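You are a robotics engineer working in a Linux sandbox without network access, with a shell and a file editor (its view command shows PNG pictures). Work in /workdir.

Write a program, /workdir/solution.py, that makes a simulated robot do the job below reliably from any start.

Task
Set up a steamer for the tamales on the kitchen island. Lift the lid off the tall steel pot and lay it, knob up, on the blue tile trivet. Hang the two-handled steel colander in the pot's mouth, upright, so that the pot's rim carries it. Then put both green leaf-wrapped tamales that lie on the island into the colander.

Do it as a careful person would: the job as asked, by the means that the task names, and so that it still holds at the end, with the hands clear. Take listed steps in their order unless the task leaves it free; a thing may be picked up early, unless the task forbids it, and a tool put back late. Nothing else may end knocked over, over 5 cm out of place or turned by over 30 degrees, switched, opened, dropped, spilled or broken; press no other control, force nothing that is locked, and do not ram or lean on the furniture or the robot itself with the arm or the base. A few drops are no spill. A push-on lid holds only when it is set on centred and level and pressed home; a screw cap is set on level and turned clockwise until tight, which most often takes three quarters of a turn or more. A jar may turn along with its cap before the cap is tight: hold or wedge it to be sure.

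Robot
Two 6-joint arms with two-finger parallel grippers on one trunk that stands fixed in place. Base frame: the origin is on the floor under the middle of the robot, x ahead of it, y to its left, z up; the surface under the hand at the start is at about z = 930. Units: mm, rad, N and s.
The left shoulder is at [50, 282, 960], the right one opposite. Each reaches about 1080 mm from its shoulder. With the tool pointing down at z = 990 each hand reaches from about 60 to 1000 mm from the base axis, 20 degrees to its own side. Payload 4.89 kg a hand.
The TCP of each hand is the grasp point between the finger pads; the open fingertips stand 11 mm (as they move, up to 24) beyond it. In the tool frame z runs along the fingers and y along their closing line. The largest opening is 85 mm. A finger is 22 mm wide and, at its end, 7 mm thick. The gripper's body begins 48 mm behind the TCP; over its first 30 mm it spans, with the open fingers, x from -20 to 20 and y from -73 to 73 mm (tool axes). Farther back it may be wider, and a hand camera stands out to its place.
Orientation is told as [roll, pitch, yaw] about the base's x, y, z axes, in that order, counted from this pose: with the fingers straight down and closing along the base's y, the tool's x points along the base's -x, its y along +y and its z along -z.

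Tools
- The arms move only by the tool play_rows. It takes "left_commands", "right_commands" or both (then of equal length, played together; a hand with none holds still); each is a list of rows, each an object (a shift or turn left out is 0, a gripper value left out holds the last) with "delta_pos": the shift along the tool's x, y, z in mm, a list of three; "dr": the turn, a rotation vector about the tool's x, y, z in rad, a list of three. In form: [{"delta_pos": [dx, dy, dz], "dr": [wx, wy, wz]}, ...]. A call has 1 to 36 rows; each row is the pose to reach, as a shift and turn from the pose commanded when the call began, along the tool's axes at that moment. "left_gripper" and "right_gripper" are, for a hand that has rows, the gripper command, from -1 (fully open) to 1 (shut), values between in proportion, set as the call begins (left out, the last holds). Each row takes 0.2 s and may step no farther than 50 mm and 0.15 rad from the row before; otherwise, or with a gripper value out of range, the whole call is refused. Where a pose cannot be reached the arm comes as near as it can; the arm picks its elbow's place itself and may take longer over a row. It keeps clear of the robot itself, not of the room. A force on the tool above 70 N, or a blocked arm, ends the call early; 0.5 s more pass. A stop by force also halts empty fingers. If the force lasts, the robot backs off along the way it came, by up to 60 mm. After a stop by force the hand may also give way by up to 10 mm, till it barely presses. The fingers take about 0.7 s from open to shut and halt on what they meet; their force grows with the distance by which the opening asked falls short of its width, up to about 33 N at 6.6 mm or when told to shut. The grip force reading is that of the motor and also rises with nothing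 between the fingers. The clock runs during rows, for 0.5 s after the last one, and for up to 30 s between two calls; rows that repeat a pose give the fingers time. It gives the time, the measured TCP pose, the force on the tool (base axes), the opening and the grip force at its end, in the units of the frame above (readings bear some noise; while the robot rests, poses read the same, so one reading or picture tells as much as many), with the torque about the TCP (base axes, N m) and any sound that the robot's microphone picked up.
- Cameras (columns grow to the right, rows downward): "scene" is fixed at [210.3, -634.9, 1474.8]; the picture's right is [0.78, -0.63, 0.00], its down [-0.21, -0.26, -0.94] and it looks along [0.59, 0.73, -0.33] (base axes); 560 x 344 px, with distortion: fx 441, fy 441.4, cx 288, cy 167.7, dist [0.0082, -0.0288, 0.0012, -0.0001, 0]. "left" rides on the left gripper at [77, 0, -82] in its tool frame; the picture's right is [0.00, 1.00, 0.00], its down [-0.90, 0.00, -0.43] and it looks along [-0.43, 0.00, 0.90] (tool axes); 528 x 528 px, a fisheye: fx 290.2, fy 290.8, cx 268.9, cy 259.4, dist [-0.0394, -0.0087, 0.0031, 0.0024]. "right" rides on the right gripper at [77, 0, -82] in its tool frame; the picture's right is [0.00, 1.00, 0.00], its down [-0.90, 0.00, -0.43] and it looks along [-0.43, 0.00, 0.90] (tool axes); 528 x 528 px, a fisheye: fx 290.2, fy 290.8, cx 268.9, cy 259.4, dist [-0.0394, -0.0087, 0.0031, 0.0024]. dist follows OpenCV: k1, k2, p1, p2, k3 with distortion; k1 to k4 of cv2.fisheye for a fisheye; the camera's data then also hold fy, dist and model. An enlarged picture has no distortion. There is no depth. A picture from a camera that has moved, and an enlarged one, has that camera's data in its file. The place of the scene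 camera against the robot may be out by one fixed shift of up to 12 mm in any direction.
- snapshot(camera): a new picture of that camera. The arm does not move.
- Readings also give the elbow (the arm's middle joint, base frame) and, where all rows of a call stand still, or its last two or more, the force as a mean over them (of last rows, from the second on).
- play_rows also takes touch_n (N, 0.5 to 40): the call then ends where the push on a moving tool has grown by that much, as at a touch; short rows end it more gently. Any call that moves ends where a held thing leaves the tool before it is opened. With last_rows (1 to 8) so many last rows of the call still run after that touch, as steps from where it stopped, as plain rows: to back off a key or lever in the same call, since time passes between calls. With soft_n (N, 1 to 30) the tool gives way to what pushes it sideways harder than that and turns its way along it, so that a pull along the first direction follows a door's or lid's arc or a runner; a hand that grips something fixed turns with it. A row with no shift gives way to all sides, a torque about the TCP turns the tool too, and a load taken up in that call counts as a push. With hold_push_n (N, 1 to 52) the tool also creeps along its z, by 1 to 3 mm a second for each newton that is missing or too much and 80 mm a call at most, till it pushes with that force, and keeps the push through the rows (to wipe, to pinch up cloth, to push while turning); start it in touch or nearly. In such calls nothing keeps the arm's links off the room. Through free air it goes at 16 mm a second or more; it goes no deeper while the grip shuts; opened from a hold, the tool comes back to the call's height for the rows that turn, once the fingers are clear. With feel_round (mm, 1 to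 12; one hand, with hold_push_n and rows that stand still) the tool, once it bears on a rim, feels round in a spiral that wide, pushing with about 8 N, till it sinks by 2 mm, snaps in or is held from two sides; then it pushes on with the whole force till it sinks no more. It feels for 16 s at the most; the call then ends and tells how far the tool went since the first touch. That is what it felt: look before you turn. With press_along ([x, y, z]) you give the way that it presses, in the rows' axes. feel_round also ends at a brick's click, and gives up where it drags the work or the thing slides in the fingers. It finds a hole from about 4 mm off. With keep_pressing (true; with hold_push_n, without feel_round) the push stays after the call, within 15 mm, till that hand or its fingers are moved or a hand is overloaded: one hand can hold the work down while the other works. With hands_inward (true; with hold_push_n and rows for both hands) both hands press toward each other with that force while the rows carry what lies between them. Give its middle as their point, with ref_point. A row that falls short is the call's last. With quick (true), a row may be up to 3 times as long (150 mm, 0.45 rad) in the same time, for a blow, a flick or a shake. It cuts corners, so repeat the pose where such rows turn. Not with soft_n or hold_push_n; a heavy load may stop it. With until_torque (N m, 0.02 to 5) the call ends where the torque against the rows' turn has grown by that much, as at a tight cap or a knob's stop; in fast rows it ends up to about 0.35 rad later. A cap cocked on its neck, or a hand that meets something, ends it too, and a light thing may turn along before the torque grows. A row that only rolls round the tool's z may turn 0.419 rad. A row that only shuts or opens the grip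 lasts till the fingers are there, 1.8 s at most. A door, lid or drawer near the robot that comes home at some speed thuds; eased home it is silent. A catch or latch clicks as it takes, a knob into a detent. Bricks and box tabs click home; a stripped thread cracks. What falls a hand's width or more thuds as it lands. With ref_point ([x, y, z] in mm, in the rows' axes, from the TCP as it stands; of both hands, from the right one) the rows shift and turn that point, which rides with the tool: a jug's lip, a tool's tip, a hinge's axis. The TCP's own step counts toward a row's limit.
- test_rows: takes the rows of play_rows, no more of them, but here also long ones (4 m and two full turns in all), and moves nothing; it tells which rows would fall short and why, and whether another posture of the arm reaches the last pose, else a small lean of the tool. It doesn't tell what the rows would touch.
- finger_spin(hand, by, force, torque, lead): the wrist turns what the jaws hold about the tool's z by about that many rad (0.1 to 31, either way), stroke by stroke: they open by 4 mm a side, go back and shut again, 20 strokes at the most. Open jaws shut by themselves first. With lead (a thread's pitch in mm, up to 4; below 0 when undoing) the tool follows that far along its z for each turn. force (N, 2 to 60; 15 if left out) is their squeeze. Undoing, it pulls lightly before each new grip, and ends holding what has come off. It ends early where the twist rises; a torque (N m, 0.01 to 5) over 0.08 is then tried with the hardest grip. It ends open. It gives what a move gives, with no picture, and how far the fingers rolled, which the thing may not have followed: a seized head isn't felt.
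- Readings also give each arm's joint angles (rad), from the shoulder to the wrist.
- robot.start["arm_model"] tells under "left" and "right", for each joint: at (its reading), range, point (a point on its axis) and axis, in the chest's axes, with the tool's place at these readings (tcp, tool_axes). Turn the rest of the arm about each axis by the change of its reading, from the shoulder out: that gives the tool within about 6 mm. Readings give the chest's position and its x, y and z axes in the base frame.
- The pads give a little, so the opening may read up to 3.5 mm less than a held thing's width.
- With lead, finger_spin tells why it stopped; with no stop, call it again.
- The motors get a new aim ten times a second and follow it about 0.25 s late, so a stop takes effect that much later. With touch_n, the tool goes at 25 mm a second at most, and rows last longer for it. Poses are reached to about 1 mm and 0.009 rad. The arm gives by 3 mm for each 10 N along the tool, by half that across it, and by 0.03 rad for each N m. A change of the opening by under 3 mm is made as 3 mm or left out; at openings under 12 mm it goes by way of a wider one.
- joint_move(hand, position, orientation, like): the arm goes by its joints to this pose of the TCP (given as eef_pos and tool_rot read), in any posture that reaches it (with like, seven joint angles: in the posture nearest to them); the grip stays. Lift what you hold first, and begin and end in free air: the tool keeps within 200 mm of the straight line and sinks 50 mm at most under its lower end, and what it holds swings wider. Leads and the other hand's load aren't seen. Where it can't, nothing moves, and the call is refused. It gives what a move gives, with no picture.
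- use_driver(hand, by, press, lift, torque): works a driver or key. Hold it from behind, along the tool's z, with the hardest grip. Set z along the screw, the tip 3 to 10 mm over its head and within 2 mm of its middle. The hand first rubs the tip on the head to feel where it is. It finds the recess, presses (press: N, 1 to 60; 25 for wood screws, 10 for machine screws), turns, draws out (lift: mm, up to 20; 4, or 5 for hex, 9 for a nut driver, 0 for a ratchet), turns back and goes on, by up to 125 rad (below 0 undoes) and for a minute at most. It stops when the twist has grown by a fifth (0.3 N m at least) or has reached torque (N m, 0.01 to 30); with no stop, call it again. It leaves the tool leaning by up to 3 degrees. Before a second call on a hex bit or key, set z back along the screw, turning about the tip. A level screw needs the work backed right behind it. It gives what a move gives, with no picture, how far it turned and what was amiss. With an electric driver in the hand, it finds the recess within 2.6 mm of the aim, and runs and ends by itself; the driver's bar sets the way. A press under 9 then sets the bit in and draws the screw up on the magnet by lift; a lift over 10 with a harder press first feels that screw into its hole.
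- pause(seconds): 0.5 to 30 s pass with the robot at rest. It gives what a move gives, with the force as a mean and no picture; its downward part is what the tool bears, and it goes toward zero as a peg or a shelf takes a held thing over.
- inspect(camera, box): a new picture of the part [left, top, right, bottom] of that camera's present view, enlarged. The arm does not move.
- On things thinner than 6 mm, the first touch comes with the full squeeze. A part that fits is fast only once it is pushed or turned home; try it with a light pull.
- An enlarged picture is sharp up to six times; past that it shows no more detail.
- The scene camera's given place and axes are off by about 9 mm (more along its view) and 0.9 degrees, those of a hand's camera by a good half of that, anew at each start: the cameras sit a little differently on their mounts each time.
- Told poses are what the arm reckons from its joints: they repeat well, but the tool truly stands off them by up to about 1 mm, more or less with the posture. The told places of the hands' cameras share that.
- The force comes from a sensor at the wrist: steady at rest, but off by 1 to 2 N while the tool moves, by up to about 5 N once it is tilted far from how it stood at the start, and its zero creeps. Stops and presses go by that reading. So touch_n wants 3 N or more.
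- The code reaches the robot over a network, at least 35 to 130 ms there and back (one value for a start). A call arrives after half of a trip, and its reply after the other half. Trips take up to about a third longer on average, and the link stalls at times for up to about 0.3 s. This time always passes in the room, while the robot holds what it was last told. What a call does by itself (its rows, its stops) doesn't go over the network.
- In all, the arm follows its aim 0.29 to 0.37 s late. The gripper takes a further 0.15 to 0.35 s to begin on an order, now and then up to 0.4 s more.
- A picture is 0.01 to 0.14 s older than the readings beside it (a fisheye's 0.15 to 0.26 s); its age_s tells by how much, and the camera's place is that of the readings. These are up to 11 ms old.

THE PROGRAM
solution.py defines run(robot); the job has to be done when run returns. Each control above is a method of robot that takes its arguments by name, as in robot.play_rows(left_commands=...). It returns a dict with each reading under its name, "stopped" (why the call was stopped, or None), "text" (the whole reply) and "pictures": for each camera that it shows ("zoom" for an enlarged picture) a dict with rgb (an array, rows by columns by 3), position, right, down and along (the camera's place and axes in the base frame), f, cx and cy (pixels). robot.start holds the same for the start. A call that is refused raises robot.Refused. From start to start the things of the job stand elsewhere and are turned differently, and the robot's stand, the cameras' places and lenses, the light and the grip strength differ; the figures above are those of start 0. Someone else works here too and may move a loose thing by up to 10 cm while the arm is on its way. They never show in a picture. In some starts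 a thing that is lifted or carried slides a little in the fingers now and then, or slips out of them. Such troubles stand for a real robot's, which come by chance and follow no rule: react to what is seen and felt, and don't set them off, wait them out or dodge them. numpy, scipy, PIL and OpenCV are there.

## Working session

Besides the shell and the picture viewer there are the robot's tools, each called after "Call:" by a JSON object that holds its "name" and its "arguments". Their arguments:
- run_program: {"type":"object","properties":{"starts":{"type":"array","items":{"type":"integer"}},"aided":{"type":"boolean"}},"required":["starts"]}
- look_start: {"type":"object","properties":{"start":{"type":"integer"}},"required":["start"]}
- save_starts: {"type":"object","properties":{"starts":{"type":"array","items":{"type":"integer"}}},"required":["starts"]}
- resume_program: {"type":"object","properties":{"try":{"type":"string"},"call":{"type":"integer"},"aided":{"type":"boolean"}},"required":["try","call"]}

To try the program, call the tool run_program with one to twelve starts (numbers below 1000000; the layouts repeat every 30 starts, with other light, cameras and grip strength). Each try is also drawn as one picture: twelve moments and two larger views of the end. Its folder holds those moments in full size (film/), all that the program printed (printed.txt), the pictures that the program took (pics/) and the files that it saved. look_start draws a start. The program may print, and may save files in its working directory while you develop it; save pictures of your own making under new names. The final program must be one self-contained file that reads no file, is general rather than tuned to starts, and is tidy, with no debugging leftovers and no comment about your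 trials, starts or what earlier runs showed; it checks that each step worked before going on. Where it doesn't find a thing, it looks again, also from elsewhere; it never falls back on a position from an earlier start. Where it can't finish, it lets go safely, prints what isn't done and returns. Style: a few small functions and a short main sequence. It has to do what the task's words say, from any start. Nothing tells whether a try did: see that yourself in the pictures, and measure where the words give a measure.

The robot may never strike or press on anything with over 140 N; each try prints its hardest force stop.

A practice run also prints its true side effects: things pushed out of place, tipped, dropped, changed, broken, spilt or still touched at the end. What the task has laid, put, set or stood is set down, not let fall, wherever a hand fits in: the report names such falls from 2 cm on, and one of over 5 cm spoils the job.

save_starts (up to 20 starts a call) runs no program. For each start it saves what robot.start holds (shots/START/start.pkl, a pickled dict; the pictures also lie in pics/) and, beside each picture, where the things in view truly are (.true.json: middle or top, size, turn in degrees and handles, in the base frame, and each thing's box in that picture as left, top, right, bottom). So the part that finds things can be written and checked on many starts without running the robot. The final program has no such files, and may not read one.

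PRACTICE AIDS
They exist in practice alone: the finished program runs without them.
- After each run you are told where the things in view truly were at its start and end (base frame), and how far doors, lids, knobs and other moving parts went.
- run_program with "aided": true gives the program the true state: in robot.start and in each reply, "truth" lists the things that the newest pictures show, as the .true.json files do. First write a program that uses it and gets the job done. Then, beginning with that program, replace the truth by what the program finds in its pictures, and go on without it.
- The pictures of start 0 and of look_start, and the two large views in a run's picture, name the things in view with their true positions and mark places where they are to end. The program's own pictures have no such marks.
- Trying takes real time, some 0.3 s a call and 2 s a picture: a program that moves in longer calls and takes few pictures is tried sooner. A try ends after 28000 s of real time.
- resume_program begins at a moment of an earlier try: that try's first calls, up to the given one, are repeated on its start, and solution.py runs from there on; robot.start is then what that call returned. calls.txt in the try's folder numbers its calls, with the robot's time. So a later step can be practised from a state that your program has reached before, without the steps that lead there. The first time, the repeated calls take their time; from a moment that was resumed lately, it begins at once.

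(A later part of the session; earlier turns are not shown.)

Call:
{"name": "run_program", "arguments": {"starts": [212,213,214,215,216,217,218,219,220,221,222,223], "aided": false}}

```text
start 212: the program ran to its end; ended at 239 s after 134 calls; force stops 0; side effects: none; picture: runs/078_start212/film.png
truly, at the start (base frame, mm): stock pot lid middle [878.0, -12.0, 1123.0], turned 108.0 degrees; tile trivet middle [806.0, 311.0, 934.0], turned 115.0 degrees; colander middle [516.0, 24.0, 992.0], turned 13.0 degrees; stock pot middle [878.0, -12.0, 1016.0], turned 108.0 degrees; leaf-wrapped tamal middle [546.0, -298.0, 944.0], turned 100.0 degrees; leaf-wrapped tamal middle [788.0, -363.0, 944.0], turned -5.0 degrees
truly, at the end (base frame, mm): stock pot lid middle [802.0, 312.0, 965.0], turned 175.0 degrees; tile trivet middle [806.0, 311.0, 934.0], turned 115.0 degrees; colander middle [879.0, -17.0, 1087.0], turned 49.0 degrees; stock pot middle [878.0, -13.0, 1016.0], turned 109.0 degrees; leaf-wrapped tamal middle [877.0, -15.0, 1079.0], turned 131.0 degrees; leaf-wrapped tamal middle [876.0, -11.0, 1107.0], turned 35.0 degrees

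start 213: the program ran to its end; ended at 339 s after 177 calls; force stops 0; side effects: none; picture: runs/078_start213/film.png
truly, at the start (base frame, mm): stock pot lid middle [889.0, 80.0, 1123.0], turned 86.0 degrees; tile trivet middle [889.0, 361.0, 934.0], turned -23.0 degrees; colander middle [487.0, 78.0, 992.0], turned -70.0 degrees; stock pot middle [889.0, 80.0, 1016.0], turned 86.0 degrees; leaf-wrapped tamal middle [473.0, -198.0, 944.0], turned -166.0 degrees; leaf-wrapped tamal middle [808.0, -157.0, 944.0], turned -87.0 degrees
truly, at the end (base frame, mm): stock pot lid middle [889.0, 362.0, 965.0], turned 130.0 degrees; tile trivet middle [889.0, 361.0, 934.0], turned -24.0 degrees; colander middle [889.0, 80.0, 1087.0], turned -114.0 degrees; stock pot middle [889.0, 80.0, 1016.0], turned 86.0 degrees; leaf-wrapped tamal middle [894.0, 78.0, 1079.0], turned -39.0 degrees; leaf-wrapped tamal middle [894.0, 79.0, 1107.0], turned -22.0 degrees
The tamal is not where it was.

start 214: the program ran to its end; ended at 335 s after 175 calls; force stops 0; side effects: none; picture: runs/078_start214/film.png
truly, at the start (base frame, mm): stock pot lid middle [916.0, 86.0, 1123.0], turned 172.0 degrees; tile trivet middle [937.0, 350.0, 934.0], turned -111.0 degrees; colander middle [573.0, 45.0, 992.0], turned 176.0 degrees; stock pot middle [916.0, 86.0, 1016.0], turned 172.0 degrees; leaf-wrapped tamal middle [493.0, -282.0, 944.0], turned 56.0 degrees; leaf-wrapped tamal middle [936.0, -262.0, 944.0], turned 1.0 degrees; block of cheese middle [530.0, 273.0, 950.0]
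truly, at the end (base frame, mm): stock pot lid middle [936.0, 347.0, 965.0], turned 165.0 degrees; tile trivet middle [937.0, 350.0, 934.0], turned -111.0 degrees; colander middle [917.0, 86.0, 1087.0], turned 136.0 degrees; stock pot middle [916.0, 86.0, 1016.0], turned 172.0 degrees; leaf-wrapped tamal middle [918.0, 84.0, 1079.0], turned 143.0 degrees; leaf-wrapped tamal middle [918.0, 85.0, 1107.0], turned -21.0 degrees
The tamal is not where it was.

start 215: the program ran to its end; ended at 293 s after 161 calls; force stops 0; side effects: none; picture: runs/078_start215/film.png
truly, at the start (base frame, mm): stock pot lid middle [778.0, 0.0, 1123.0], turned -1.0 degrees; tile trivet middle [837.0, 351.0, 934.0], turned -122.0 degrees; colander middle [480.0, 20.0, 992.0], turned 90.0 degrees; stock pot middle [778.0, 0.0, 1016.0], turned -1.0 degrees; leaf-wrapped tamal middle [485.0, -302.0, 944.0], turned -72.0 degrees; leaf-wrapped tamal middle [710.0, -251.0, 944.0], turned -17.0 degrees; block of cheese middle [450.0, 320.0, 950.0]
truly, at the end (base frame, mm): stock pot lid middle [833.0, 349.0, 965.0], turned 46.0 degrees; tile trivet middle [837.0, 351.0, 934.0], turned -122.0 degrees; colander middle [779.0, 0.0, 1087.0], turned 109.0 degrees; stock pot middle [778.0, 0.0, 1016.0], turned -1.0 degrees; leaf-wrapped tamal middle [782.0, -1.0, 1107.0], turned -37.0 degrees; leaf-wrapped tamal middle [781.0, 0.0, 1079.0], turned 5.0 degrees
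The left arm did not get there: stopped in row 4 (left hand): the held thing left the tool; the commanded pose is now the measured one.

start 216: the program ran to its end; ended at 266 s after 144 calls; force stops 0; side effects: none; picture: runs/078_start216/film.png
truly, at the start (base frame, mm): stock pot lid middle [963.0, -39.0, 1123.0], turned 91.0 degrees; tile trivet middle [992.0, 328.0, 934.0], turned 91.0 degrees; colander middle [710.0, 92.0, 992.0], turned -92.0 degrees; stock pot middle [963.0, -39.0, 1016.0], turned 91.0 degrees; leaf-wrapped tamal middle [786.0, -207.0, 944.0], turned 92.0 degrees; leaf-wrapped tamal middle [1006.0, -262.0, 944.0], turned -135.0 degrees
truly, at the end (base frame, mm): stock pot lid middle [986.0, 329.0, 965.0], turned 91.0 degrees; tile trivet middle [992.0, 328.0, 934.0], turned 91.0 degrees; colander middle [958.0, -41.0, 1088.0], turned -66.0 degrees; stock pot middle [962.0, -40.0, 1016.0], turned 90.0 degrees; leaf-wrapped tamal middle [954.0, -46.0, 1107.0], turned -143.0 degrees
The colander is not where it was.

start 217: the program ran to its end; ended at 231 s after 132 calls; force stops 0; side effects: none; picture: runs/078_start217/film.png
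truly, at the start (base frame, mm): stock pot lid middle [799.0, 100.0, 1123.0], turned 90.0 degrees; tile trivet middle [918.0, 402.0, 934.0], turned -162.0 degrees; colander middle [501.0, 153.0, 992.0], turned 95.0 degrees; stock pot middle [799.0, 100.0, 1016.0], turned 90.0 degrees; leaf-wrapped tamal middle [437.0, -180.0, 944.0], turned 68.0 degrees; leaf-wrapped tamal middle [995.0, 18.0, 944.0], turned 45.0 degrees
truly, at the end (base frame, mm): stock pot lid middle [915.0, 402.0, 965.0], turned 121.0 degrees; tile trivet middle [918.0, 402.0, 934.0], turned -162.0 degrees; colander middle [800.0, 101.0, 1087.0], turned 60.0 degrees; stock pot middle [799.0, 100.0, 1016.0], turned 90.0 degrees; leaf-wrapped tamal middle [787.0, 94.0, 1080.0], turned 132.0 degrees; leaf-wrapped tamal middle [808.0, 105.0, 1102.0], turned 37.0 degrees

start 218: the program ran to its end; ended at 298 s after 165 calls; force stops 0; side effects: none; picture: runs/078_start218/film.png
truly, at the start (base frame, mm): stock pot lid middle [885.0, -6.0, 1123.0], turned 10.0 degrees; tile trivet middle [699.0, 318.0, 934.0], turned 4.0 degrees; colander middle [488.0, -37.0, 992.0], turned -88.0 degrees; stock pot middle [885.0, -6.0, 1016.0], turned 10.0 degrees; leaf-wrapped tamal middle [748.0, -312.0, 944.0], turned -96.0 degrees; leaf-wrapped tamal middle [1038.0, -225.0, 944.0], turned 154.0 degrees; block of cheese middle [530.0, 286.0, 950.0]
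truly, at the end (base frame, mm): stock pot lid middle [698.0, 321.0, 965.0], turned 3.0 degrees; tile trivet middle [699.0, 318.0, 934.0], turned 4.0 degrees; colander middle [885.0, -5.0, 1087.0], turned -29.0 degrees; stock pot middle [885.0, -4.0, 1016.0], turned 9.0 degrees; leaf-wrapped tamal middle [892.0, -1.0, 1078.0], turned -147.0 degrees; leaf-wrapped tamal middle [883.0, 1.0, 1105.0], turned -7.0 degrees

start 219: the program ran to its end; ended at 283 s after 136 calls; force stops 0; side effects: none; picture: runs/078_start219/film.png
truly, at the start (base frame, mm): stock pot lid middle [940.0, 73.0, 1123.0], turned 164.0 degrees; tile trivet middle [769.0, 438.0, 934.0], turned -19.0 degrees; colander middle [536.0, 93.0, 992.0], turned 89.0 degrees; stock pot middle [940.0, 73.0, 1016.0], turned 164.0 degrees; leaf-wrapped tamal middle [692.0, -199.0, 944.0], turned -27.0 degrees; leaf-wrapped tamal middle [870.0, -197.0, 944.0], turned -57.0 degrees; block of cheese middle [494.0, 370.0, 950.0]
truly, at the end (base frame, mm): stock pot lid middle [766.0, 437.0, 965.0], turned -129.0 degrees; tile trivet middle [769.0, 438.0, 934.0], turned -19.0 degrees; colander middle [942.0, 74.0, 1087.0], turned 53.0 degrees; stock pot middle [941.0, 73.0, 1016.0], turned 165.0 degrees; leaf-wrapped tamal middle [930.0, 72.0, 1076.0], turned 8.0 degrees; leaf-wrapped tamal middle [944.0, 69.0, 1102.0], turned -23.0 degrees; block of cheese middle [494.0, 370.0, 950.0]

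start 220: the program ran to its end; ended at 318 s after 165 calls; force stops 0; side effects: none; picture: runs/078_start220/film.png
truly, at the start (base frame, mm): stock pot lid middle [921.0, 72.0, 1123.0], turned -94.0 degrees; tile trivet middle [810.0, 383.0, 934.0], turned -78.0 degrees; colander middle [518.0, -39.0, 992.0], turned 86.0 degrees; stock pot middle [921.0, 72.0, 1016.0], turned -94.0 degrees; leaf-wrapped tamal middle [525.0, -313.0, 944.0], turned 161.0 degrees; leaf-wrapped tamal middle [1022.0, -283.0, 944.0], turned 0.0 degrees; block of cheese middle [530.0, 243.0, 950.0]
truly, at the end (base frame, mm): stock pot lid middle [808.0, 382.0, 965.0], turned -118.0 degrees; tile trivet middle [810.0, 383.0, 934.0], turned -78.0 degrees; colander middle [918.0, 71.0, 1087.0], turned 70.0 degrees; stock pot middle [921.0, 72.0, 1016.0], turned -94.0 degrees; leaf-wrapped tamal middle [926.0, 73.0, 1078.0], turned -172.0 degrees; leaf-wrapped tamal middle [921.0, 72.0, 1106.0], turned -22.0 degrees

start 221: the program ran to its end; ended at 248 s after 134 calls; force stops 0; side effects: none; picture: runs/078_start221/film.png
truly, at the start (base frame, mm): stock pot lid middle [824.0, -79.0, 1123.0], turned 179.0 degrees; tile trivet middle [644.0, 314.0, 934.0], turned -176.0 degrees; colander middle [504.0, -94.0, 992.0], turned -3.0 degrees; stock pot middle [824.0, -79.0, 1016.0], turned 179.0 degrees; leaf-wrapped tamal middle [431.0, -336.0, 944.0], turned -171.0 degrees; leaf-wrapped tamal middle [828.0, -355.0, 944.0], turned -126.0 degrees; block of cheese middle [433.0, 220.0, 950.0]
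truly, at the end (base frame, mm): stock pot lid middle [643.0, 314.0, 965.0], turned -139.0 degrees; tile trivet middle [644.0, 314.0, 934.0], turned -176.0 degrees; colander middle [823.0, -82.0, 1088.0], turned 25.0 degrees; stock pot middle [824.0, -79.0, 1016.0], turned 179.0 degrees; leaf-wrapped tamal middle [825.0, -79.0, 1079.0], turned -144.0 degrees; leaf-wrapped tamal middle [829.0, -78.0, 1107.0], turned -142.0 degrees

start 222: the program ran to its end; ended at 429 s after 188 calls; force stops 0; side effects: none; picture: runs/078_start222/film.png
truly, at the start (base frame, mm): stock pot lid middle [1005.0, 82.0, 1123.0], turned -178.0 degrees; tile trivet middle [850.0, 365.0, 934.0], turned 90.0 degrees; colander middle [552.0, 83.0, 992.0], turned 110.0 degrees; stock pot middle [1005.0, 82.0, 1016.0], turned -178.0 degrees; leaf-wrapped tamal middle [619.0, -166.0, 944.0], turned 168.0 degrees; leaf-wrapped tamal middle [856.0, -204.0, 944.0], turned 145.0 degrees
truly, at the end (base frame, mm): stock pot lid middle [847.0, 366.0, 965.0], turned 157.0 degrees; tile trivet middle [850.0, 365.0, 934.0], turned 90.0 degrees; colander middle [1006.0, 83.0, 1087.0], turned -175.0 degrees; stock pot middle [1006.0, 83.0, 1016.0], turned -178.0 degrees; leaf-wrapped tamal middle [1009.0, 81.0, 1079.0], turned 174.0 degrees; leaf-wrapped tamal middle [1004.0, 81.0, 1107.0], turned 158.0 degrees
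The left arm did not get there: stopped in row 5 (left hand): the held thing left the tool; the commanded pose is now the measured one.
The left arm did not get there: stopped in row 4 (left hand): the held thing left the tool; the commanded pose is now the measured one.

start 223: the program ran to its end; ended at 301 s after 154 calls; force stops 0; side effects: none; picture: runs/078_start223/film.png
truly, at the start (base frame, mm): stock pot lid middle [850.0, 158.0, 1123.0], turned 178.0 degrees; tile trivet middle [837.0, 445.0, 934.0], turned 133.0 degrees; colander middle [513.0, 209.0, 992.0], turned 90.0 degrees; stock pot middle [850.0, 158.0, 1016.0], turned 178.0 degrees; leaf-wrapped tamal middle [552.0, -155.0, 944.0], turned 2.0 degrees; leaf-wrapped tamal middle [740.0, -188.0, 944.0], turned 12.0 degrees
truly, at the end (base frame, mm): stock pot lid middle [835.0, 444.0, 965.0], turned -142.0 degrees; tile trivet middle [837.0, 445.0, 934.0], turned 133.0 degrees; colander middle [850.0, 156.0, 1087.0], turned 51.0 degrees; stock pot middle [850.0, 158.0, 1016.0], turned 178.0 degrees; leaf-wrapped tamal middle [852.0, 155.0, 1106.0], turned 5.0 degrees; leaf-wrapped tamal middle [853.0, 157.0, 1078.0], turned 20.0 degrees
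The tamal is not where it was.
```

```bash
cd /workdir; ls runs/078_start216/pics | tail -8 | tr '\n' ' '; cat > dev/ends.py <<'E'
import sys,glob,cv2,numpy as np
ims=[]
for d in sorted(glob.glob('runs/'+sys.argv[1]+'_start*')):
    P=sorted(glob.glob(d+'/pics/*.png')); im=cv2.imread(P[-3]); im=cv2.resize(im,(330,330),interpolation=cv2.INTER_AREA)
    cv2.putText(im,d.split('start')[1],(5,20),0,0.7,(0,255,255),2); ims.append(im)
while len(ims)%4: ims.append(np.zeros_like(ims[0]))
cv2.imwrite('pics/ends.png',np.vstack([np.hstack(ims[k:k+4]) for k in range(0,len(ims),4)]))
E
python3 dev/ends.py 078
```

```text
158_right.json 158_right.png 166_right.json 166_right.png 169_left.json 169_left.png 171_right.json 171_right.png 
```

View /workdir/pics/ends.png

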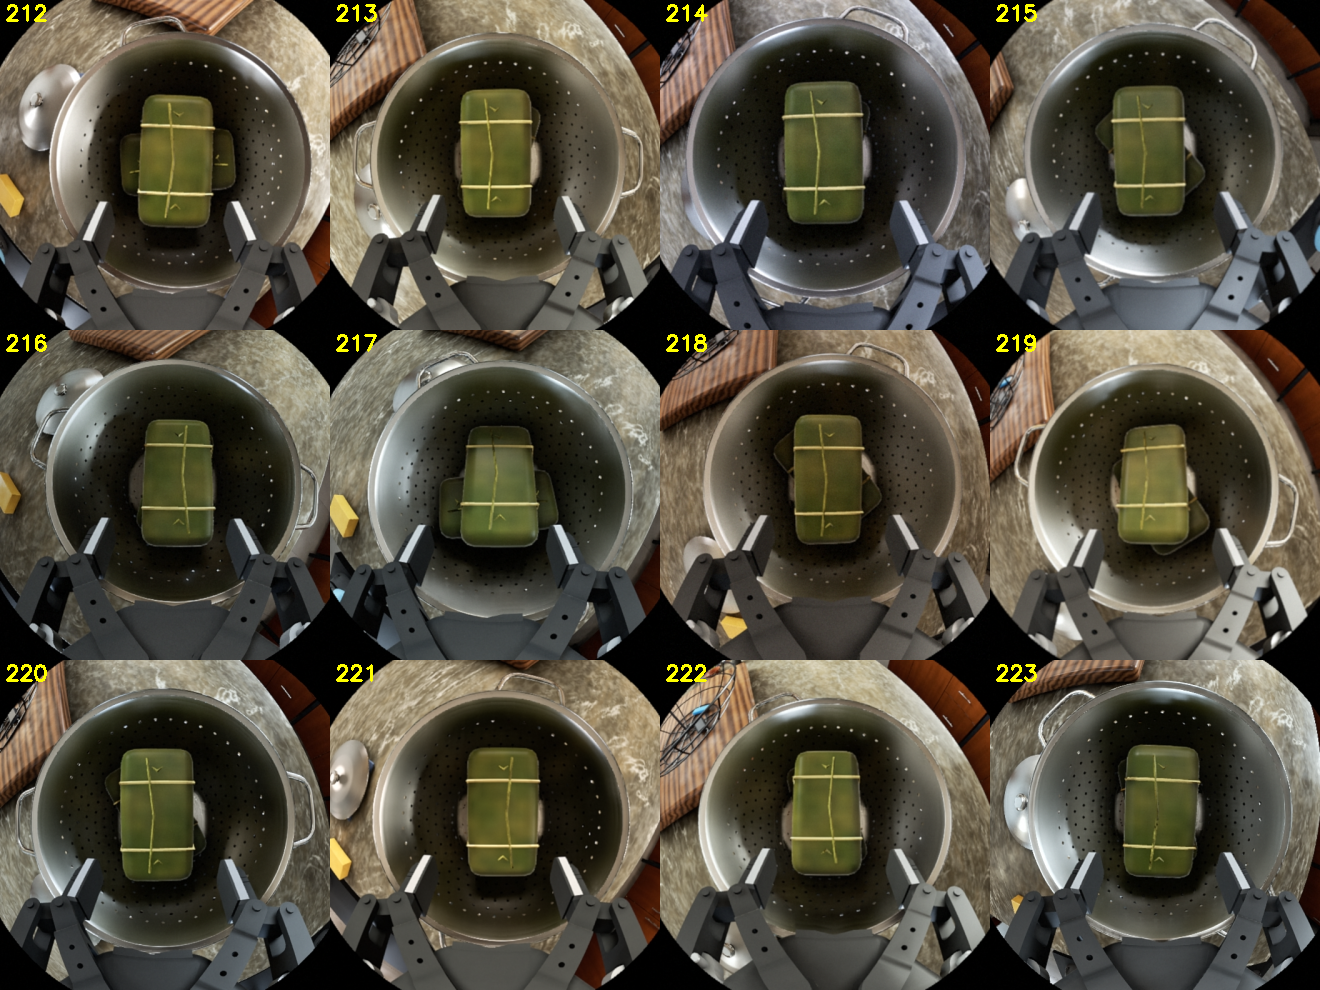

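View /workdir/runs/078_start216/film.png

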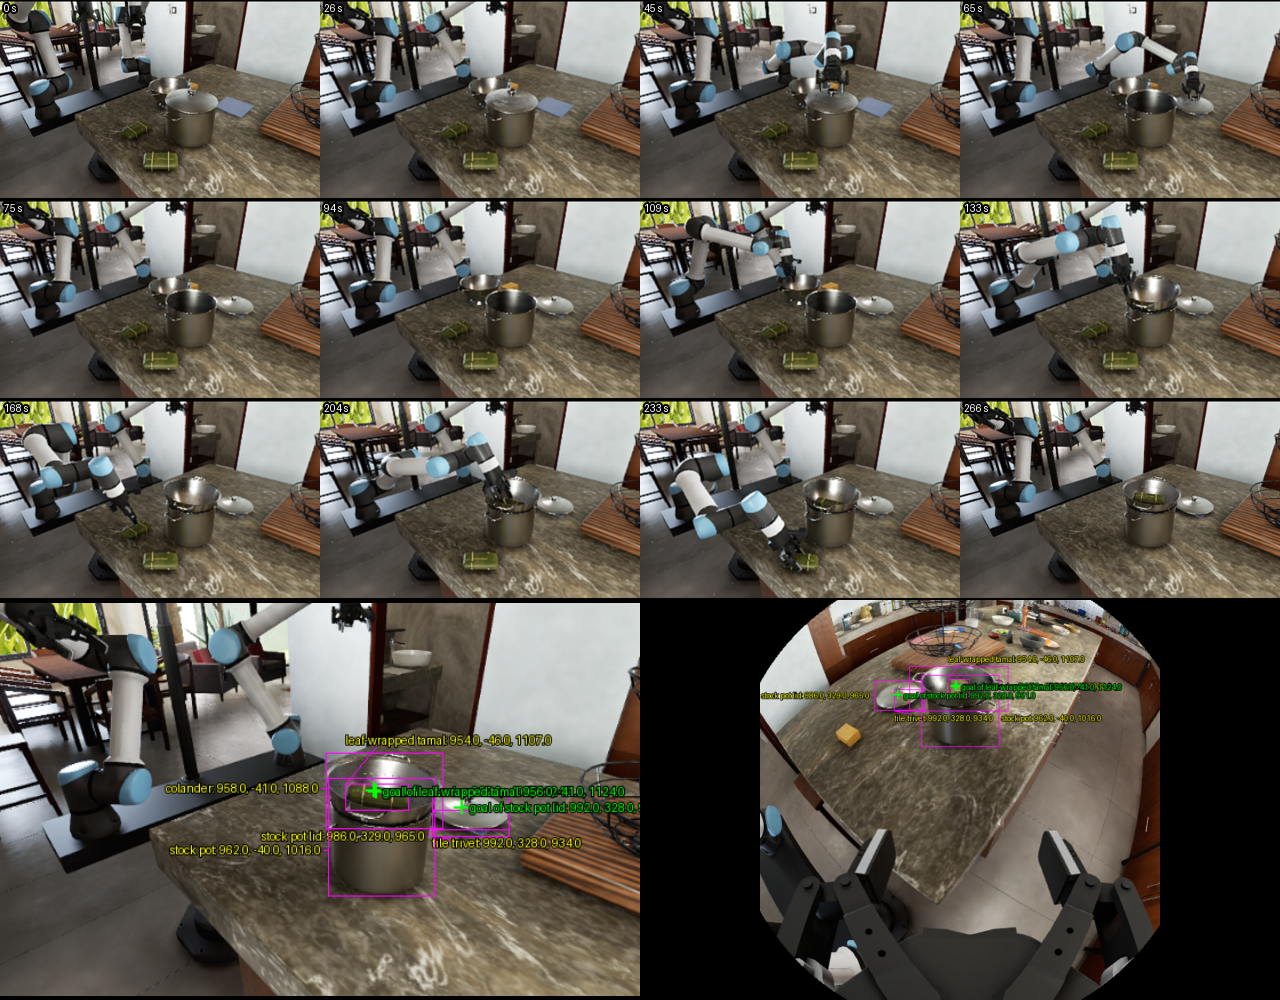

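Call:
{"name": "run_program", "arguments": {"starts": [224,225,226,227,228,229,230,231,232,233,234,385], "aided": false}}

```text
start 224: the program ran to its end; ended at 328 s after 175 calls; force stops 0; side effects: none; picture: runs/079_start224/film.png
truly, at the start (base frame, mm): stock pot lid middle [906.0, 41.0, 1123.0], turned 175.0 degrees; tile trivet middle [827.0, 385.0, 934.0], turned 51.0 degrees; colander middle [511.0, 20.0, 992.0], turned 90.0 degrees; stock pot middle [906.0, 41.0, 1016.0], turned 175.0 degrees; leaf-wrapped tamal middle [646.0, -232.0, 944.0], turned 139.0 degrees; leaf-wrapped tamal middle [1018.0, -167.0, 944.0], turned -57.0 degrees; block of cheese middle [481.0, 320.0, 950.0]
truly, at the end (base frame, mm): stock pot lid middle [823.0, 385.0, 965.0], turned 154.0 degrees; tile trivet middle [827.0, 385.0, 934.0], turned 51.0 degrees; colander middle [905.0, 41.0, 1087.0], turned 69.0 degrees; stock pot middle [906.0, 41.0, 1016.0], turned 175.0 degrees; leaf-wrapped tamal middle [906.0, 42.0, 1079.0], turned 142.0 degrees; leaf-wrapped tamal middle [903.0, 39.0, 1107.0], turned 8.0 degrees

start 225: the program ran to its end; ended at 310 s after 147 calls; force stops 0; side effects: none; picture: runs/079_start225/film.png
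truly, at the start (base frame, mm): stock pot lid middle [965.0, 15.0, 1123.0], turned -8.0 degrees; tile trivet middle [677.0, 239.0, 934.0], turned 83.0 degrees; colander middle [490.0, -27.0, 992.0], turned -92.0 degrees; stock pot middle [965.0, 15.0, 1016.0], turned -8.0 degrees; leaf-wrapped tamal middle [430.0, -347.0, 944.0], turned 3.0 degrees; leaf-wrapped tamal middle [992.0, -348.0, 944.0], turned -125.0 degrees; block of cheese middle [530.0, 237.0, 950.0]
truly, at the end (base frame, mm): stock pot lid middle [674.0, 241.0, 965.0], turned 50.0 degrees; tile trivet middle [677.0, 239.0, 934.0], turned 83.0 degrees; colander middle [964.0, 16.0, 1087.0], turned -48.0 degrees; stock pot middle [965.0, 15.0, 1016.0], turned -8.0 degrees; leaf-wrapped tamal middle [976.0, 13.0, 1077.0], turned -7.0 degrees; leaf-wrapped tamal middle [971.0, 18.0, 1105.0], turned -141.0 degrees
The colander is not where it was.

start 226: the program ran to its end; ended at 225 s after 132 calls; force stops 0; side effects: none; picture: runs/079_start226/film.png
truly, at the start (base frame, mm): stock pot lid middle [871.0, 66.0, 1123.0], turned 80.0 degrees; tile trivet middle [800.0, 387.0, 934.0], turned 90.0 degrees; colander middle [499.0, 80.0, 992.0], turned 100.0 degrees; stock pot middle [871.0, 66.0, 1016.0], turned 80.0 degrees; leaf-wrapped tamal middle [504.0, -175.0, 944.0], turned -82.0 degrees; leaf-wrapped tamal middle [942.0, -223.0, 944.0], turned 25.0 degrees
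truly, at the end (base frame, mm): stock pot lid middle [798.0, 386.0, 965.0], turned 72.0 degrees; tile trivet middle [800.0, 387.0, 934.0], turned 90.0 degrees; colander middle [872.0, 66.0, 1087.0], turned 61.0 degrees; stock pot middle [872.0, 66.0, 1016.0], turned 81.0 degrees; leaf-wrapped tamal middle [874.0, 65.0, 1079.0], turned -32.0 degrees; leaf-wrapped tamal middle [873.0, 66.0, 1107.0], turned 37.0 degrees

start 227: the program ran to its end; ended at 246 s after 134 calls; force stops 0; side effects: none; picture: runs/079_start227/film.png
truly, at the start (base frame, mm): stock pot lid middle [957.0, 163.0, 1123.0], turned -166.0 degrees; tile trivet middle [845.0, 418.0, 934.0], turned 100.0 degrees; colander middle [501.0, 172.0, 992.0], turned 117.0 degrees; stock pot middle [957.0, 163.0, 1016.0], turned -166.0 degrees; leaf-wrapped tamal middle [553.0, -169.0, 944.0], turned -8.0 degrees; leaf-wrapped tamal middle [682.0, -273.0, 944.0], turned -81.0 degrees
truly, at the end (base frame, mm): stock pot lid middle [844.0, 415.0, 965.0], turned 164.0 degrees; tile trivet middle [845.0, 418.0, 934.0], turned 100.0 degrees; colander middle [958.0, 162.0, 1087.0], turned 78.0 degrees; stock pot middle [957.0, 163.0, 1016.0], turned -166.0 degrees; leaf-wrapped tamal middle [957.0, 162.0, 1079.0], turned 6.0 degrees; leaf-wrapped tamal middle [955.0, 161.0, 1107.0], turned -25.0 degrees

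start 228: the program ran to its end; ended at 423 s after 206 calls; force stops 0; side effects: none; picture: runs/079_start228/film.png
truly, at the start (base frame, mm): stock pot lid middle [934.0, 32.0, 1123.0], turned -91.0 degrees; tile trivet middle [953.0, 369.0, 934.0], turned -116.0 degrees; colander middle [586.0, 48.0, 992.0], turned 145.0 degrees; stock pot middle [934.0, 32.0, 1016.0], turned -91.0 degrees; leaf-wrapped tamal middle [706.0, -235.0, 944.0], turned 173.0 degrees; leaf-wrapped tamal middle [913.0, -312.0, 944.0], turned 95.0 degrees
truly, at the end (base frame, mm): stock pot lid middle [949.0, 366.0, 965.0], turned -92.0 degrees; tile trivet middle [953.0, 369.0, 934.0], turned -116.0 degrees; colander middle [935.0, 32.0, 1087.0], turned 109.0 degrees; stock pot middle [934.0, 32.0, 1016.0], turned -91.0 degrees; leaf-wrapped tamal middle [930.0, 34.0, 1079.0], turned 174.0 degrees; leaf-wrapped tamal middle [931.0, 32.0, 1107.0], turned 142.0 degrees
The tamal is not where it was.
The left arm did not get there: stopped in row 5 (left hand): the held thing left the tool; the commanded pose is now the measured one.

start 229: the program ran to its end; ended at 339 s after 175 calls; force stops 0; side effects: none; picture: runs/079_start229/film.png
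truly, at the start (base frame, mm): stock pot lid middle [958.0, 82.0, 1123.0], turned -83.0 degrees; tile trivet middle [914.0, 368.0, 934.0], turned -169.0 degrees; colander middle [550.0, 35.0, 992.0], turned -99.0 degrees; stock pot middle [958.0, 82.0, 1016.0], turned -83.0 degrees; leaf-wrapped tamal middle [777.0, -178.0, 944.0], turned 176.0 degrees; leaf-wrapped tamal middle [960.0, -362.0, 944.0], turned -143.0 degrees
truly, at the end (base frame, mm): stock pot lid middle [911.0, 367.0, 965.0], turned -102.0 degrees; tile trivet middle [914.0, 368.0, 934.0], turned -169.0 degrees; colander middle [957.0, 82.0, 1087.0], turned -100.0 degrees; stock pot middle [958.0, 82.0, 1016.0], turned -83.0 degrees; leaf-wrapped tamal middle [956.0, 82.0, 1079.0], turned -172.0 degrees; leaf-wrapped tamal middle [956.0, 82.0, 1107.0], turned -22.0 degrees
The colander is not where it was.

start 230: the program ran to its end; ended at 247 s after 136 calls; force stops 0; side effects: none; picture: runs/079_start230/film.png
truly, at the start (base frame, mm): stock pot lid middle [895.0, -3.0, 1123.0], turned -19.0 degrees; tile trivet middle [606.0, 314.0, 934.0], turned 49.0 degrees; colander middle [467.0, 20.0, 992.0], turned 90.0 degrees; stock pot middle [895.0, -3.0, 1016.0], turned -19.0 degrees; leaf-wrapped tamal middle [493.0, -224.0, 944.0], turned 103.0 degrees; leaf-wrapped tamal middle [815.0, -305.0, 944.0], turned -20.0 degrees; block of cheese middle [437.0, 320.0, 950.0]
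truly, at the end (base frame, mm): stock pot lid middle [606.0, 312.0, 965.0], turned -7.0 degrees; tile trivet middle [606.0, 314.0, 934.0], turned 49.0 degrees; colander middle [895.0, -5.0, 1087.0], turned 110.0 degrees; stock pot middle [895.0, -3.0, 1016.0], turned -19.0 degrees; leaf-wrapped tamal middle [894.0, -4.0, 1080.0], turned 147.0 degrees; leaf-wrapped tamal middle [895.0, -6.0, 1108.0], turned 13.0 degrees

start 231: the program ran to its end; ended at 308 s after 150 calls; force stops 0; side effects: none; picture: runs/079_start231/film.png
truly, at the start (base frame, mm): stock pot lid middle [912.0, 134.0, 1123.0], turned -162.0 degrees; tile trivet middle [802.0, 415.0, 934.0], turned -37.0 degrees; colander middle [493.0, 111.0, 992.0], turned -13.0 degrees; stock pot middle [912.0, 134.0, 1016.0], turned -162.0 degrees; leaf-wrapped tamal middle [777.0, -131.0, 944.0], turned -10.0 degrees; leaf-wrapped tamal middle [800.0, -234.0, 944.0], turned 10.0 degrees; block of cheese middle [530.0, 368.0, 950.0]
truly, at the end (base frame, mm): stock pot lid middle [799.0, 414.0, 965.0], turned -108.0 degrees; tile trivet middle [802.0, 415.0, 934.0], turned -37.0 degrees; colander middle [911.0, 134.0, 1087.0], turned -70.0 degrees; stock pot middle [912.0, 134.0, 1016.0], turned -162.0 degrees; leaf-wrapped tamal middle [901.0, 131.0, 1078.0], turned 7.0 degrees; leaf-wrapped tamal middle [910.0, 130.0, 1105.0], turned 8.0 degrees
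The colander is not where it was.

start 232: the program ran to its end; ended at 369 s after 181 calls; force stops 0; side effects: none; picture: runs/079_start232/film.png
truly, at the start (base frame, mm): stock pot lid middle [944.0, 171.0, 1123.0], turned -4.0 degrees; tile trivet middle [862.0, 413.0, 934.0], turned -112.0 degrees; colander middle [600.0, -13.0, 992.0], turned -124.0 degrees; stock pot middle [944.0, 171.0, 1016.0], turned -4.0 degrees; leaf-wrapped tamal middle [886.0, -70.0, 944.0], turned -170.0 degrees; leaf-wrapped tamal middle [882.0, -207.0, 944.0], turned 116.0 degrees
truly, at the end (base frame, mm): stock pot lid middle [860.0, 412.0, 965.0], turned -19.0 degrees; tile trivet middle [862.0, 413.0, 934.0], turned -112.0 degrees; colander middle [943.0, 170.0, 1087.0], turned -153.0 degrees; stock pot middle [945.0, 171.0, 1016.0], turned -4.0 degrees; leaf-wrapped tamal middle [937.0, 169.0, 1079.0], turned -172.0 degrees; leaf-wrapped tamal middle [937.0, 169.0, 1107.0], turned -173.0 degrees
The tamal is not where it was.

start 233: the program ran to its end; ended at 247 s after 134 calls; force stops 0; side effects: none; picture: runs/079_start233/film.png
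truly, at the start (base frame, mm): stock pot lid middle [896.0, 13.0, 1123.0], turned -99.0 degrees; tile trivet middle [841.0, 356.0, 934.0], turned -102.0 degrees; colander middle [492.0, 59.0, 992.0], turned 76.0 degrees; stock pot middle [896.0, 13.0, 1016.0], turned -99.0 degrees; leaf-wrapped tamal middle [614.0, -319.0, 944.0], turned 8.0 degrees; leaf-wrapped tamal middle [857.0, -302.0, 944.0], turned -114.0 degrees
truly, at the end (base frame, mm): stock pot lid middle [840.0, 353.0, 965.0], turned -115.0 degrees; tile trivet middle [841.0, 356.0, 934.0], turned -102.0 degrees; colander middle [896.0, 12.0, 1087.0], turned 101.0 degrees; stock pot middle [896.0, 13.0, 1016.0], turned -99.0 degrees; leaf-wrapped tamal middle [898.0, 15.0, 1079.0], turned -7.0 degrees; leaf-wrapped tamal middle [897.0, 9.0, 1106.0], turned -143.0 degrees

start 234: the program ran to its end; ended at 285 s after 151 calls; force stops 0; side effects: none; picture: runs/079_start234/film.png
truly, at the start (base frame, mm): stock pot lid middle [804.0, -8.0, 1123.0], turned -10.0 degrees; tile trivet middle [682.0, 288.0, 934.0], turned -167.0 degrees; colander middle [481.0, 41.0, 992.0], turned -179.0 degrees; stock pot middle [804.0, -8.0, 1016.0], turned -10.0 degrees; leaf-wrapped tamal middle [630.0, -263.0, 944.0], turned -70.0 degrees; leaf-wrapped tamal middle [912.0, -301.0, 944.0], turned 102.0 degrees
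truly, at the end (base frame, mm): stock pot lid middle [682.0, 288.0, 965.0], turned 21.0 degrees; tile trivet middle [682.0, 288.0, 934.0], turned -167.0 degrees; colander middle [804.0, -8.0, 1087.0], turned 125.0 degrees; stock pot middle [804.0, -8.0, 1016.0], turned -10.0 degrees; leaf-wrapped tamal middle [808.0, -7.0, 1107.0], turned 4.0 degrees; leaf-wrapped tamal middle [808.0, -7.0, 1079.0], turned -175.0 degrees
The tamal is not where it was.

start 385: the program ran to its end; ended at 351 s after 173 calls; force stops 0; side effects: none; picture: runs/079_start385/film.png
truly, at the start (base frame, mm): stock pot lid middle [1063.0, -217.0, 1123.0], turned -11.0 degrees; tile trivet middle [897.0, 209.0, 934.0], turned -90.0 degrees; colander middle [505.0, -202.0, 992.0], turned 0.0 degrees; stock pot middle [1063.0, -217.0, 1016.0], turned -11.0 degrees; leaf-wrapped tamal middle [577.0, -484.0, 944.0], turned 153.0 degrees; leaf-wrapped tamal middle [900.0, -449.0, 944.0], turned 144.0 degrees; block of cheese middle [599.0, 120.0, 950.0]
truly, at the end (base frame, mm): stock pot lid middle [893.0, 211.0, 965.0], turned -18.0 degrees; tile trivet middle [897.0, 209.0, 934.0], turned -90.0 degrees; colander middle [1062.0, -219.0, 1087.0], turned 53.0 degrees; stock pot middle [1061.0, -219.0, 1016.0], turned -12.0 degrees; leaf-wrapped tamal middle [1051.0, -217.0, 1076.0], turned 169.0 degrees; leaf-wrapped tamal middle [1042.0, -222.0, 1106.0], turned 172.0 degrees
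```

```bash
cd /workdir; python3 dev/ends.py 079; cmp solution.py final_078.py && echo same
```

```text
same
```

View /workdir/pics/ends.png

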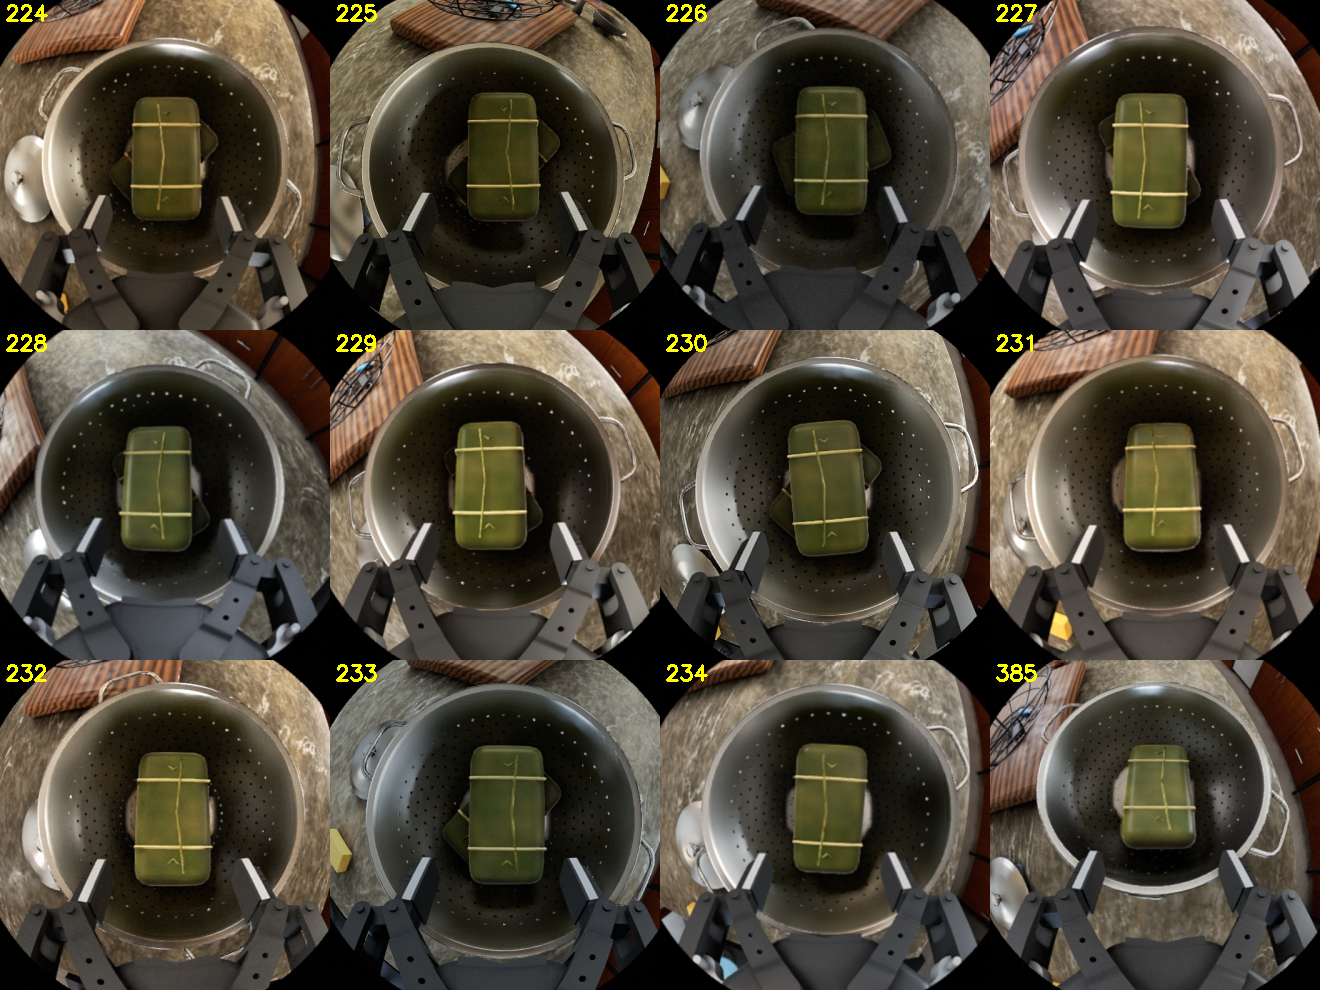

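Call:
{"name": "run_program", "arguments": {"starts": [236,237,238,239,240,241], "aided": false}}

```text
start 236: the program ran to its end; ended at 260 s after 138 calls; force stops 0; side effects: none; picture: runs/080_start236/film.png
truly, at the start (base frame, mm): stock pot lid middle [830.0, 46.0, 1123.0], turned 90.0 degrees; tile trivet middle [928.0, 307.0, 934.0], turned -171.0 degrees; colander middle [525.0, 83.0, 992.0], turned 115.0 degrees; stock pot middle [830.0, 46.0, 1016.0], turned 90.0 degrees; leaf-wrapped tamal middle [464.0, -192.0, 944.0], turned 20.0 degrees; leaf-wrapped tamal middle [744.0, -189.0, 944.0], turned -32.0 degrees; block of cheese middle [530.0, 366.0, 950.0]
truly, at the end (base frame, mm): stock pot lid middle [923.0, 309.0, 965.0], turned 119.0 degrees; tile trivet middle [928.0, 307.0, 934.0], turned -171.0 degrees; colander middle [829.0, 49.0, 1088.0], turned 80.0 degrees; stock pot middle [830.0, 46.0, 1016.0], turned 90.0 degrees; leaf-wrapped tamal middle [831.0, 47.0, 1080.0], turned -3.0 degrees; leaf-wrapped tamal middle [830.0, 44.0, 1108.0], turned 12.0 degrees

start 237: the program ran to its end; ended at 429 s after 205 calls; force stops 1, the hardest at 70 N; side effects: none; picture: runs/080_start237/film.png
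truly, at the start (base frame, mm): stock pot lid middle [913.0, 102.0, 1123.0], turned 85.0 degrees; tile trivet middle [684.0, 338.0, 934.0], turned -97.0 degrees; colander middle [490.0, 46.0, 992.0], turned 6.0 degrees; stock pot middle [913.0, 102.0, 1016.0], turned 85.0 degrees; leaf-wrapped tamal middle [441.0, -303.0, 944.0], turned -180.0 degrees; leaf-wrapped tamal middle [1004.0, -202.0, 944.0], turned -91.0 degrees; block of cheese middle [489.0, 320.0, 950.0]
truly, at the end (base frame, mm): stock pot lid middle [682.0, 334.0, 965.0], turned 150.0 degrees; tile trivet middle [684.0, 338.0, 934.0], turned -97.0 degrees; colander middle [914.0, 102.0, 1087.0], turned 74.0 degrees; stock pot middle [913.0, 102.0, 1016.0], turned 85.0 degrees; leaf-wrapped tamal middle [909.0, 100.0, 1079.0], turned -173.0 degrees; leaf-wrapped tamal middle [909.0, 102.0, 1107.0], turned -22.0 degrees
The left arm did not get there: stopped in row 21 (left hand): the held thing left the tool; the commanded pose is now the measured one.
The right arm did not get there: it fell short.

start 238: the program ran to its end; ended at 435 s after 233 calls; force stops 0; side effects: none; picture: runs/080_start238/film.png
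truly, at the start (base frame, mm): stock pot lid middle [895.0, 85.0, 1123.0], turned -173.0 degrees; tile trivet middle [699.0, 370.0, 934.0], turned -105.0 degrees; colander middle [561.0, -59.0, 992.0], turned -90.0 degrees; stock pot middle [895.0, 85.0, 1016.0], turned -173.0 degrees; leaf-wrapped tamal middle [844.0, -267.0, 944.0], turned 170.0 degrees; leaf-wrapped tamal middle [1061.0, -195.0, 944.0], turned 80.0 degrees
truly, at the end (base frame, mm): stock pot lid middle [697.0, 367.0, 965.0], turned -110.0 degrees; tile trivet middle [699.0, 370.0, 934.0], turned -105.0 degrees; colander middle [895.0, 85.0, 1087.0], turned -109.0 degrees; stock pot middle [895.0, 85.0, 1016.0], turned -173.0 degrees; leaf-wrapped tamal middle [885.0, 82.0, 1077.0], turned -173.0 degrees; leaf-wrapped tamal middle [974.0, -163.0, 963.0], turned 46.0 degrees
The right arm did not get there: it fell short.
The right arm did not get there: stopped in row 6 (right hand): the held thing left the tool; the commanded pose is now the measured one.
The tamal is not where it was.
The right arm did not get there: stopped in row 12 (right hand): the force on the tool changed by as much as was asked; the commanded pose now lies on the row's line, as far along as the tool got.
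The tamal is not where it was.
The right arm did not get there: stopped in row 13 (right hand): the force on the tool changed by as much as was asked; the commanded pose now lies on the row's line, as far along as the tool got.
The right arm did not get there: stopped in row 11 (right hand): the force on the tool changed by as much as was asked; the commanded pose now lies on the row's line, as far along as the tool got.
Not done: put a tamal into the colander

start 239: the program ran to its end; ended at 399 s after 193 calls; force stops 0; side effects: none; picture: runs/080_start239/film.png
truly, at the start (base frame, mm): stock pot lid middle [968.0, 72.0, 1123.0], turned 177.0 degrees; tile trivet middle [883.0, 331.0, 934.0], turned 71.0 degrees; colander middle [593.0, 36.0, 992.0], turned -96.0 degrees; stock pot middle [968.0, 72.0, 1016.0], turned 177.0 degrees; leaf-wrapped tamal middle [840.0, -205.0, 944.0], turned -131.0 degrees; leaf-wrapped tamal middle [1075.0, -234.0, 944.0], turned 33.0 degrees
truly, at the end (base frame, mm): stock pot lid middle [879.0, 330.0, 965.0], turned -130.0 degrees; tile trivet middle [883.0, 331.0, 934.0], turned 71.0 degrees; colander middle [965.0, 72.0, 1088.0], turned -134.0 degrees; stock pot middle [968.0, 72.0, 1016.0], turned 177.0 degrees; leaf-wrapped tamal middle [976.0, 68.0, 1076.0], turned -22.0 degrees; leaf-wrapped tamal middle [964.0, 72.0, 1102.0], turned 157.0 degrees

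start 240: the program ran to its end; ended at 312 s after 162 calls; force stops 0; side effects: none; picture: runs/080_start240/film.png
truly, at the start (base frame, mm): stock pot lid middle [935.0, 117.0, 1123.0], turned 151.0 degrees; tile trivet middle [959.0, 465.0, 934.0], turned -104.0 degrees; colander middle [567.0, 242.0, 992.0], turned -93.0 degrees; stock pot middle [935.0, 117.0, 1016.0], turned 151.0 degrees; leaf-wrapped tamal middle [688.0, -66.0, 944.0], turned -102.0 degrees; leaf-wrapped tamal middle [963.0, -205.0, 944.0], turned 55.0 degrees
truly, at the end (base frame, mm): stock pot lid middle [956.0, 466.0, 965.0], turned 156.0 degrees; tile trivet middle [959.0, 465.0, 934.0], turned -104.0 degrees; colander middle [935.0, 119.0, 1087.0], turned -163.0 degrees; stock pot middle [935.0, 118.0, 1016.0], turned 150.0 degrees; leaf-wrapped tamal middle [940.0, 115.0, 1078.0], turned -27.0 degrees; leaf-wrapped tamal middle [936.0, 118.0, 1106.0], turned 163.0 degrees

start 241: the program ran to its end; ended at 334 s after 189 calls; force stops 0; side effects: none; picture: runs/080_start241/film.png
truly, at the start (base frame, mm): stock pot lid middle [909.0, 67.0, 1123.0], turned -100.0 degrees; tile trivet middle [803.0, 373.0, 934.0], turned 147.0 degrees; colander middle [551.0, 80.0, 992.0], turned 84.0 degrees; stock pot middle [909.0, 67.0, 1016.0], turned -100.0 degrees; leaf-wrapped tamal middle [768.0, -266.0, 944.0], turned 102.0 degrees; leaf-wrapped tamal middle [1014.0, -179.0, 944.0], turned -174.0 degrees
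truly, at the end (base frame, mm): stock pot lid middle [803.0, 370.0, 965.0], turned -120.0 degrees; tile trivet middle [803.0, 373.0, 934.0], turned 147.0 degrees; colander middle [910.0, 68.0, 1087.0], turned 40.0 degrees; stock pot middle [909.0, 67.0, 1016.0], turned -100.0 degrees; leaf-wrapped tamal middle [915.0, 66.0, 1107.0], turned 142.0 degrees; leaf-wrapped tamal middle [909.0, 68.0, 1079.0], turned 143.0 degrees
The left arm did not get there: stopped in row 9 (left hand): the held thing left the tool; the commanded pose is now the measured one.
```

```bash
cd /workdir; grep -v "snapshot\|pause" runs/080_start237/calls.txt | grep -v "play_rows$" | cut -c1-200; ls runs/080_start238/pics/*.png | sed 's/.*pics.//' | tr '\n' ' '
```

```text
000_left.png 000_right.png 000_scene.png 003_left.png 007_left.png 011_right.png 015_right.png 017_left.png 019_right.png 024_left.png 028_left.png 032_left.png 040_left.png 042_right.png 053_left.png 055_right.png 059_left.png 062_left.png 066_left.png 074_left.png 076_right.png 086_left.png 088_right.png 093_left.png 096_left.png 100_left.png 109_left.png 112_right.png 120_left.png 125_left.png 127_right.png 131_right.png 134_right.png 143_left.png 145_right.png 154_left.png 156_right.png 159_right.png 162_right.png 166_right.png 179_right.png 182_left.png 184_right.png 188_right.png 194_right.png 197_left.png 199_right.png 203_right.png 206_right.png 215_left.png 217_right.png 220_right.png 226_right.png 230_left.png 232_right.png 235_right.png 238_right.png 246_right.png 249_left.png 251_right.png 254_right.png 257_right.png 266_left.png 268_right.png 
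```

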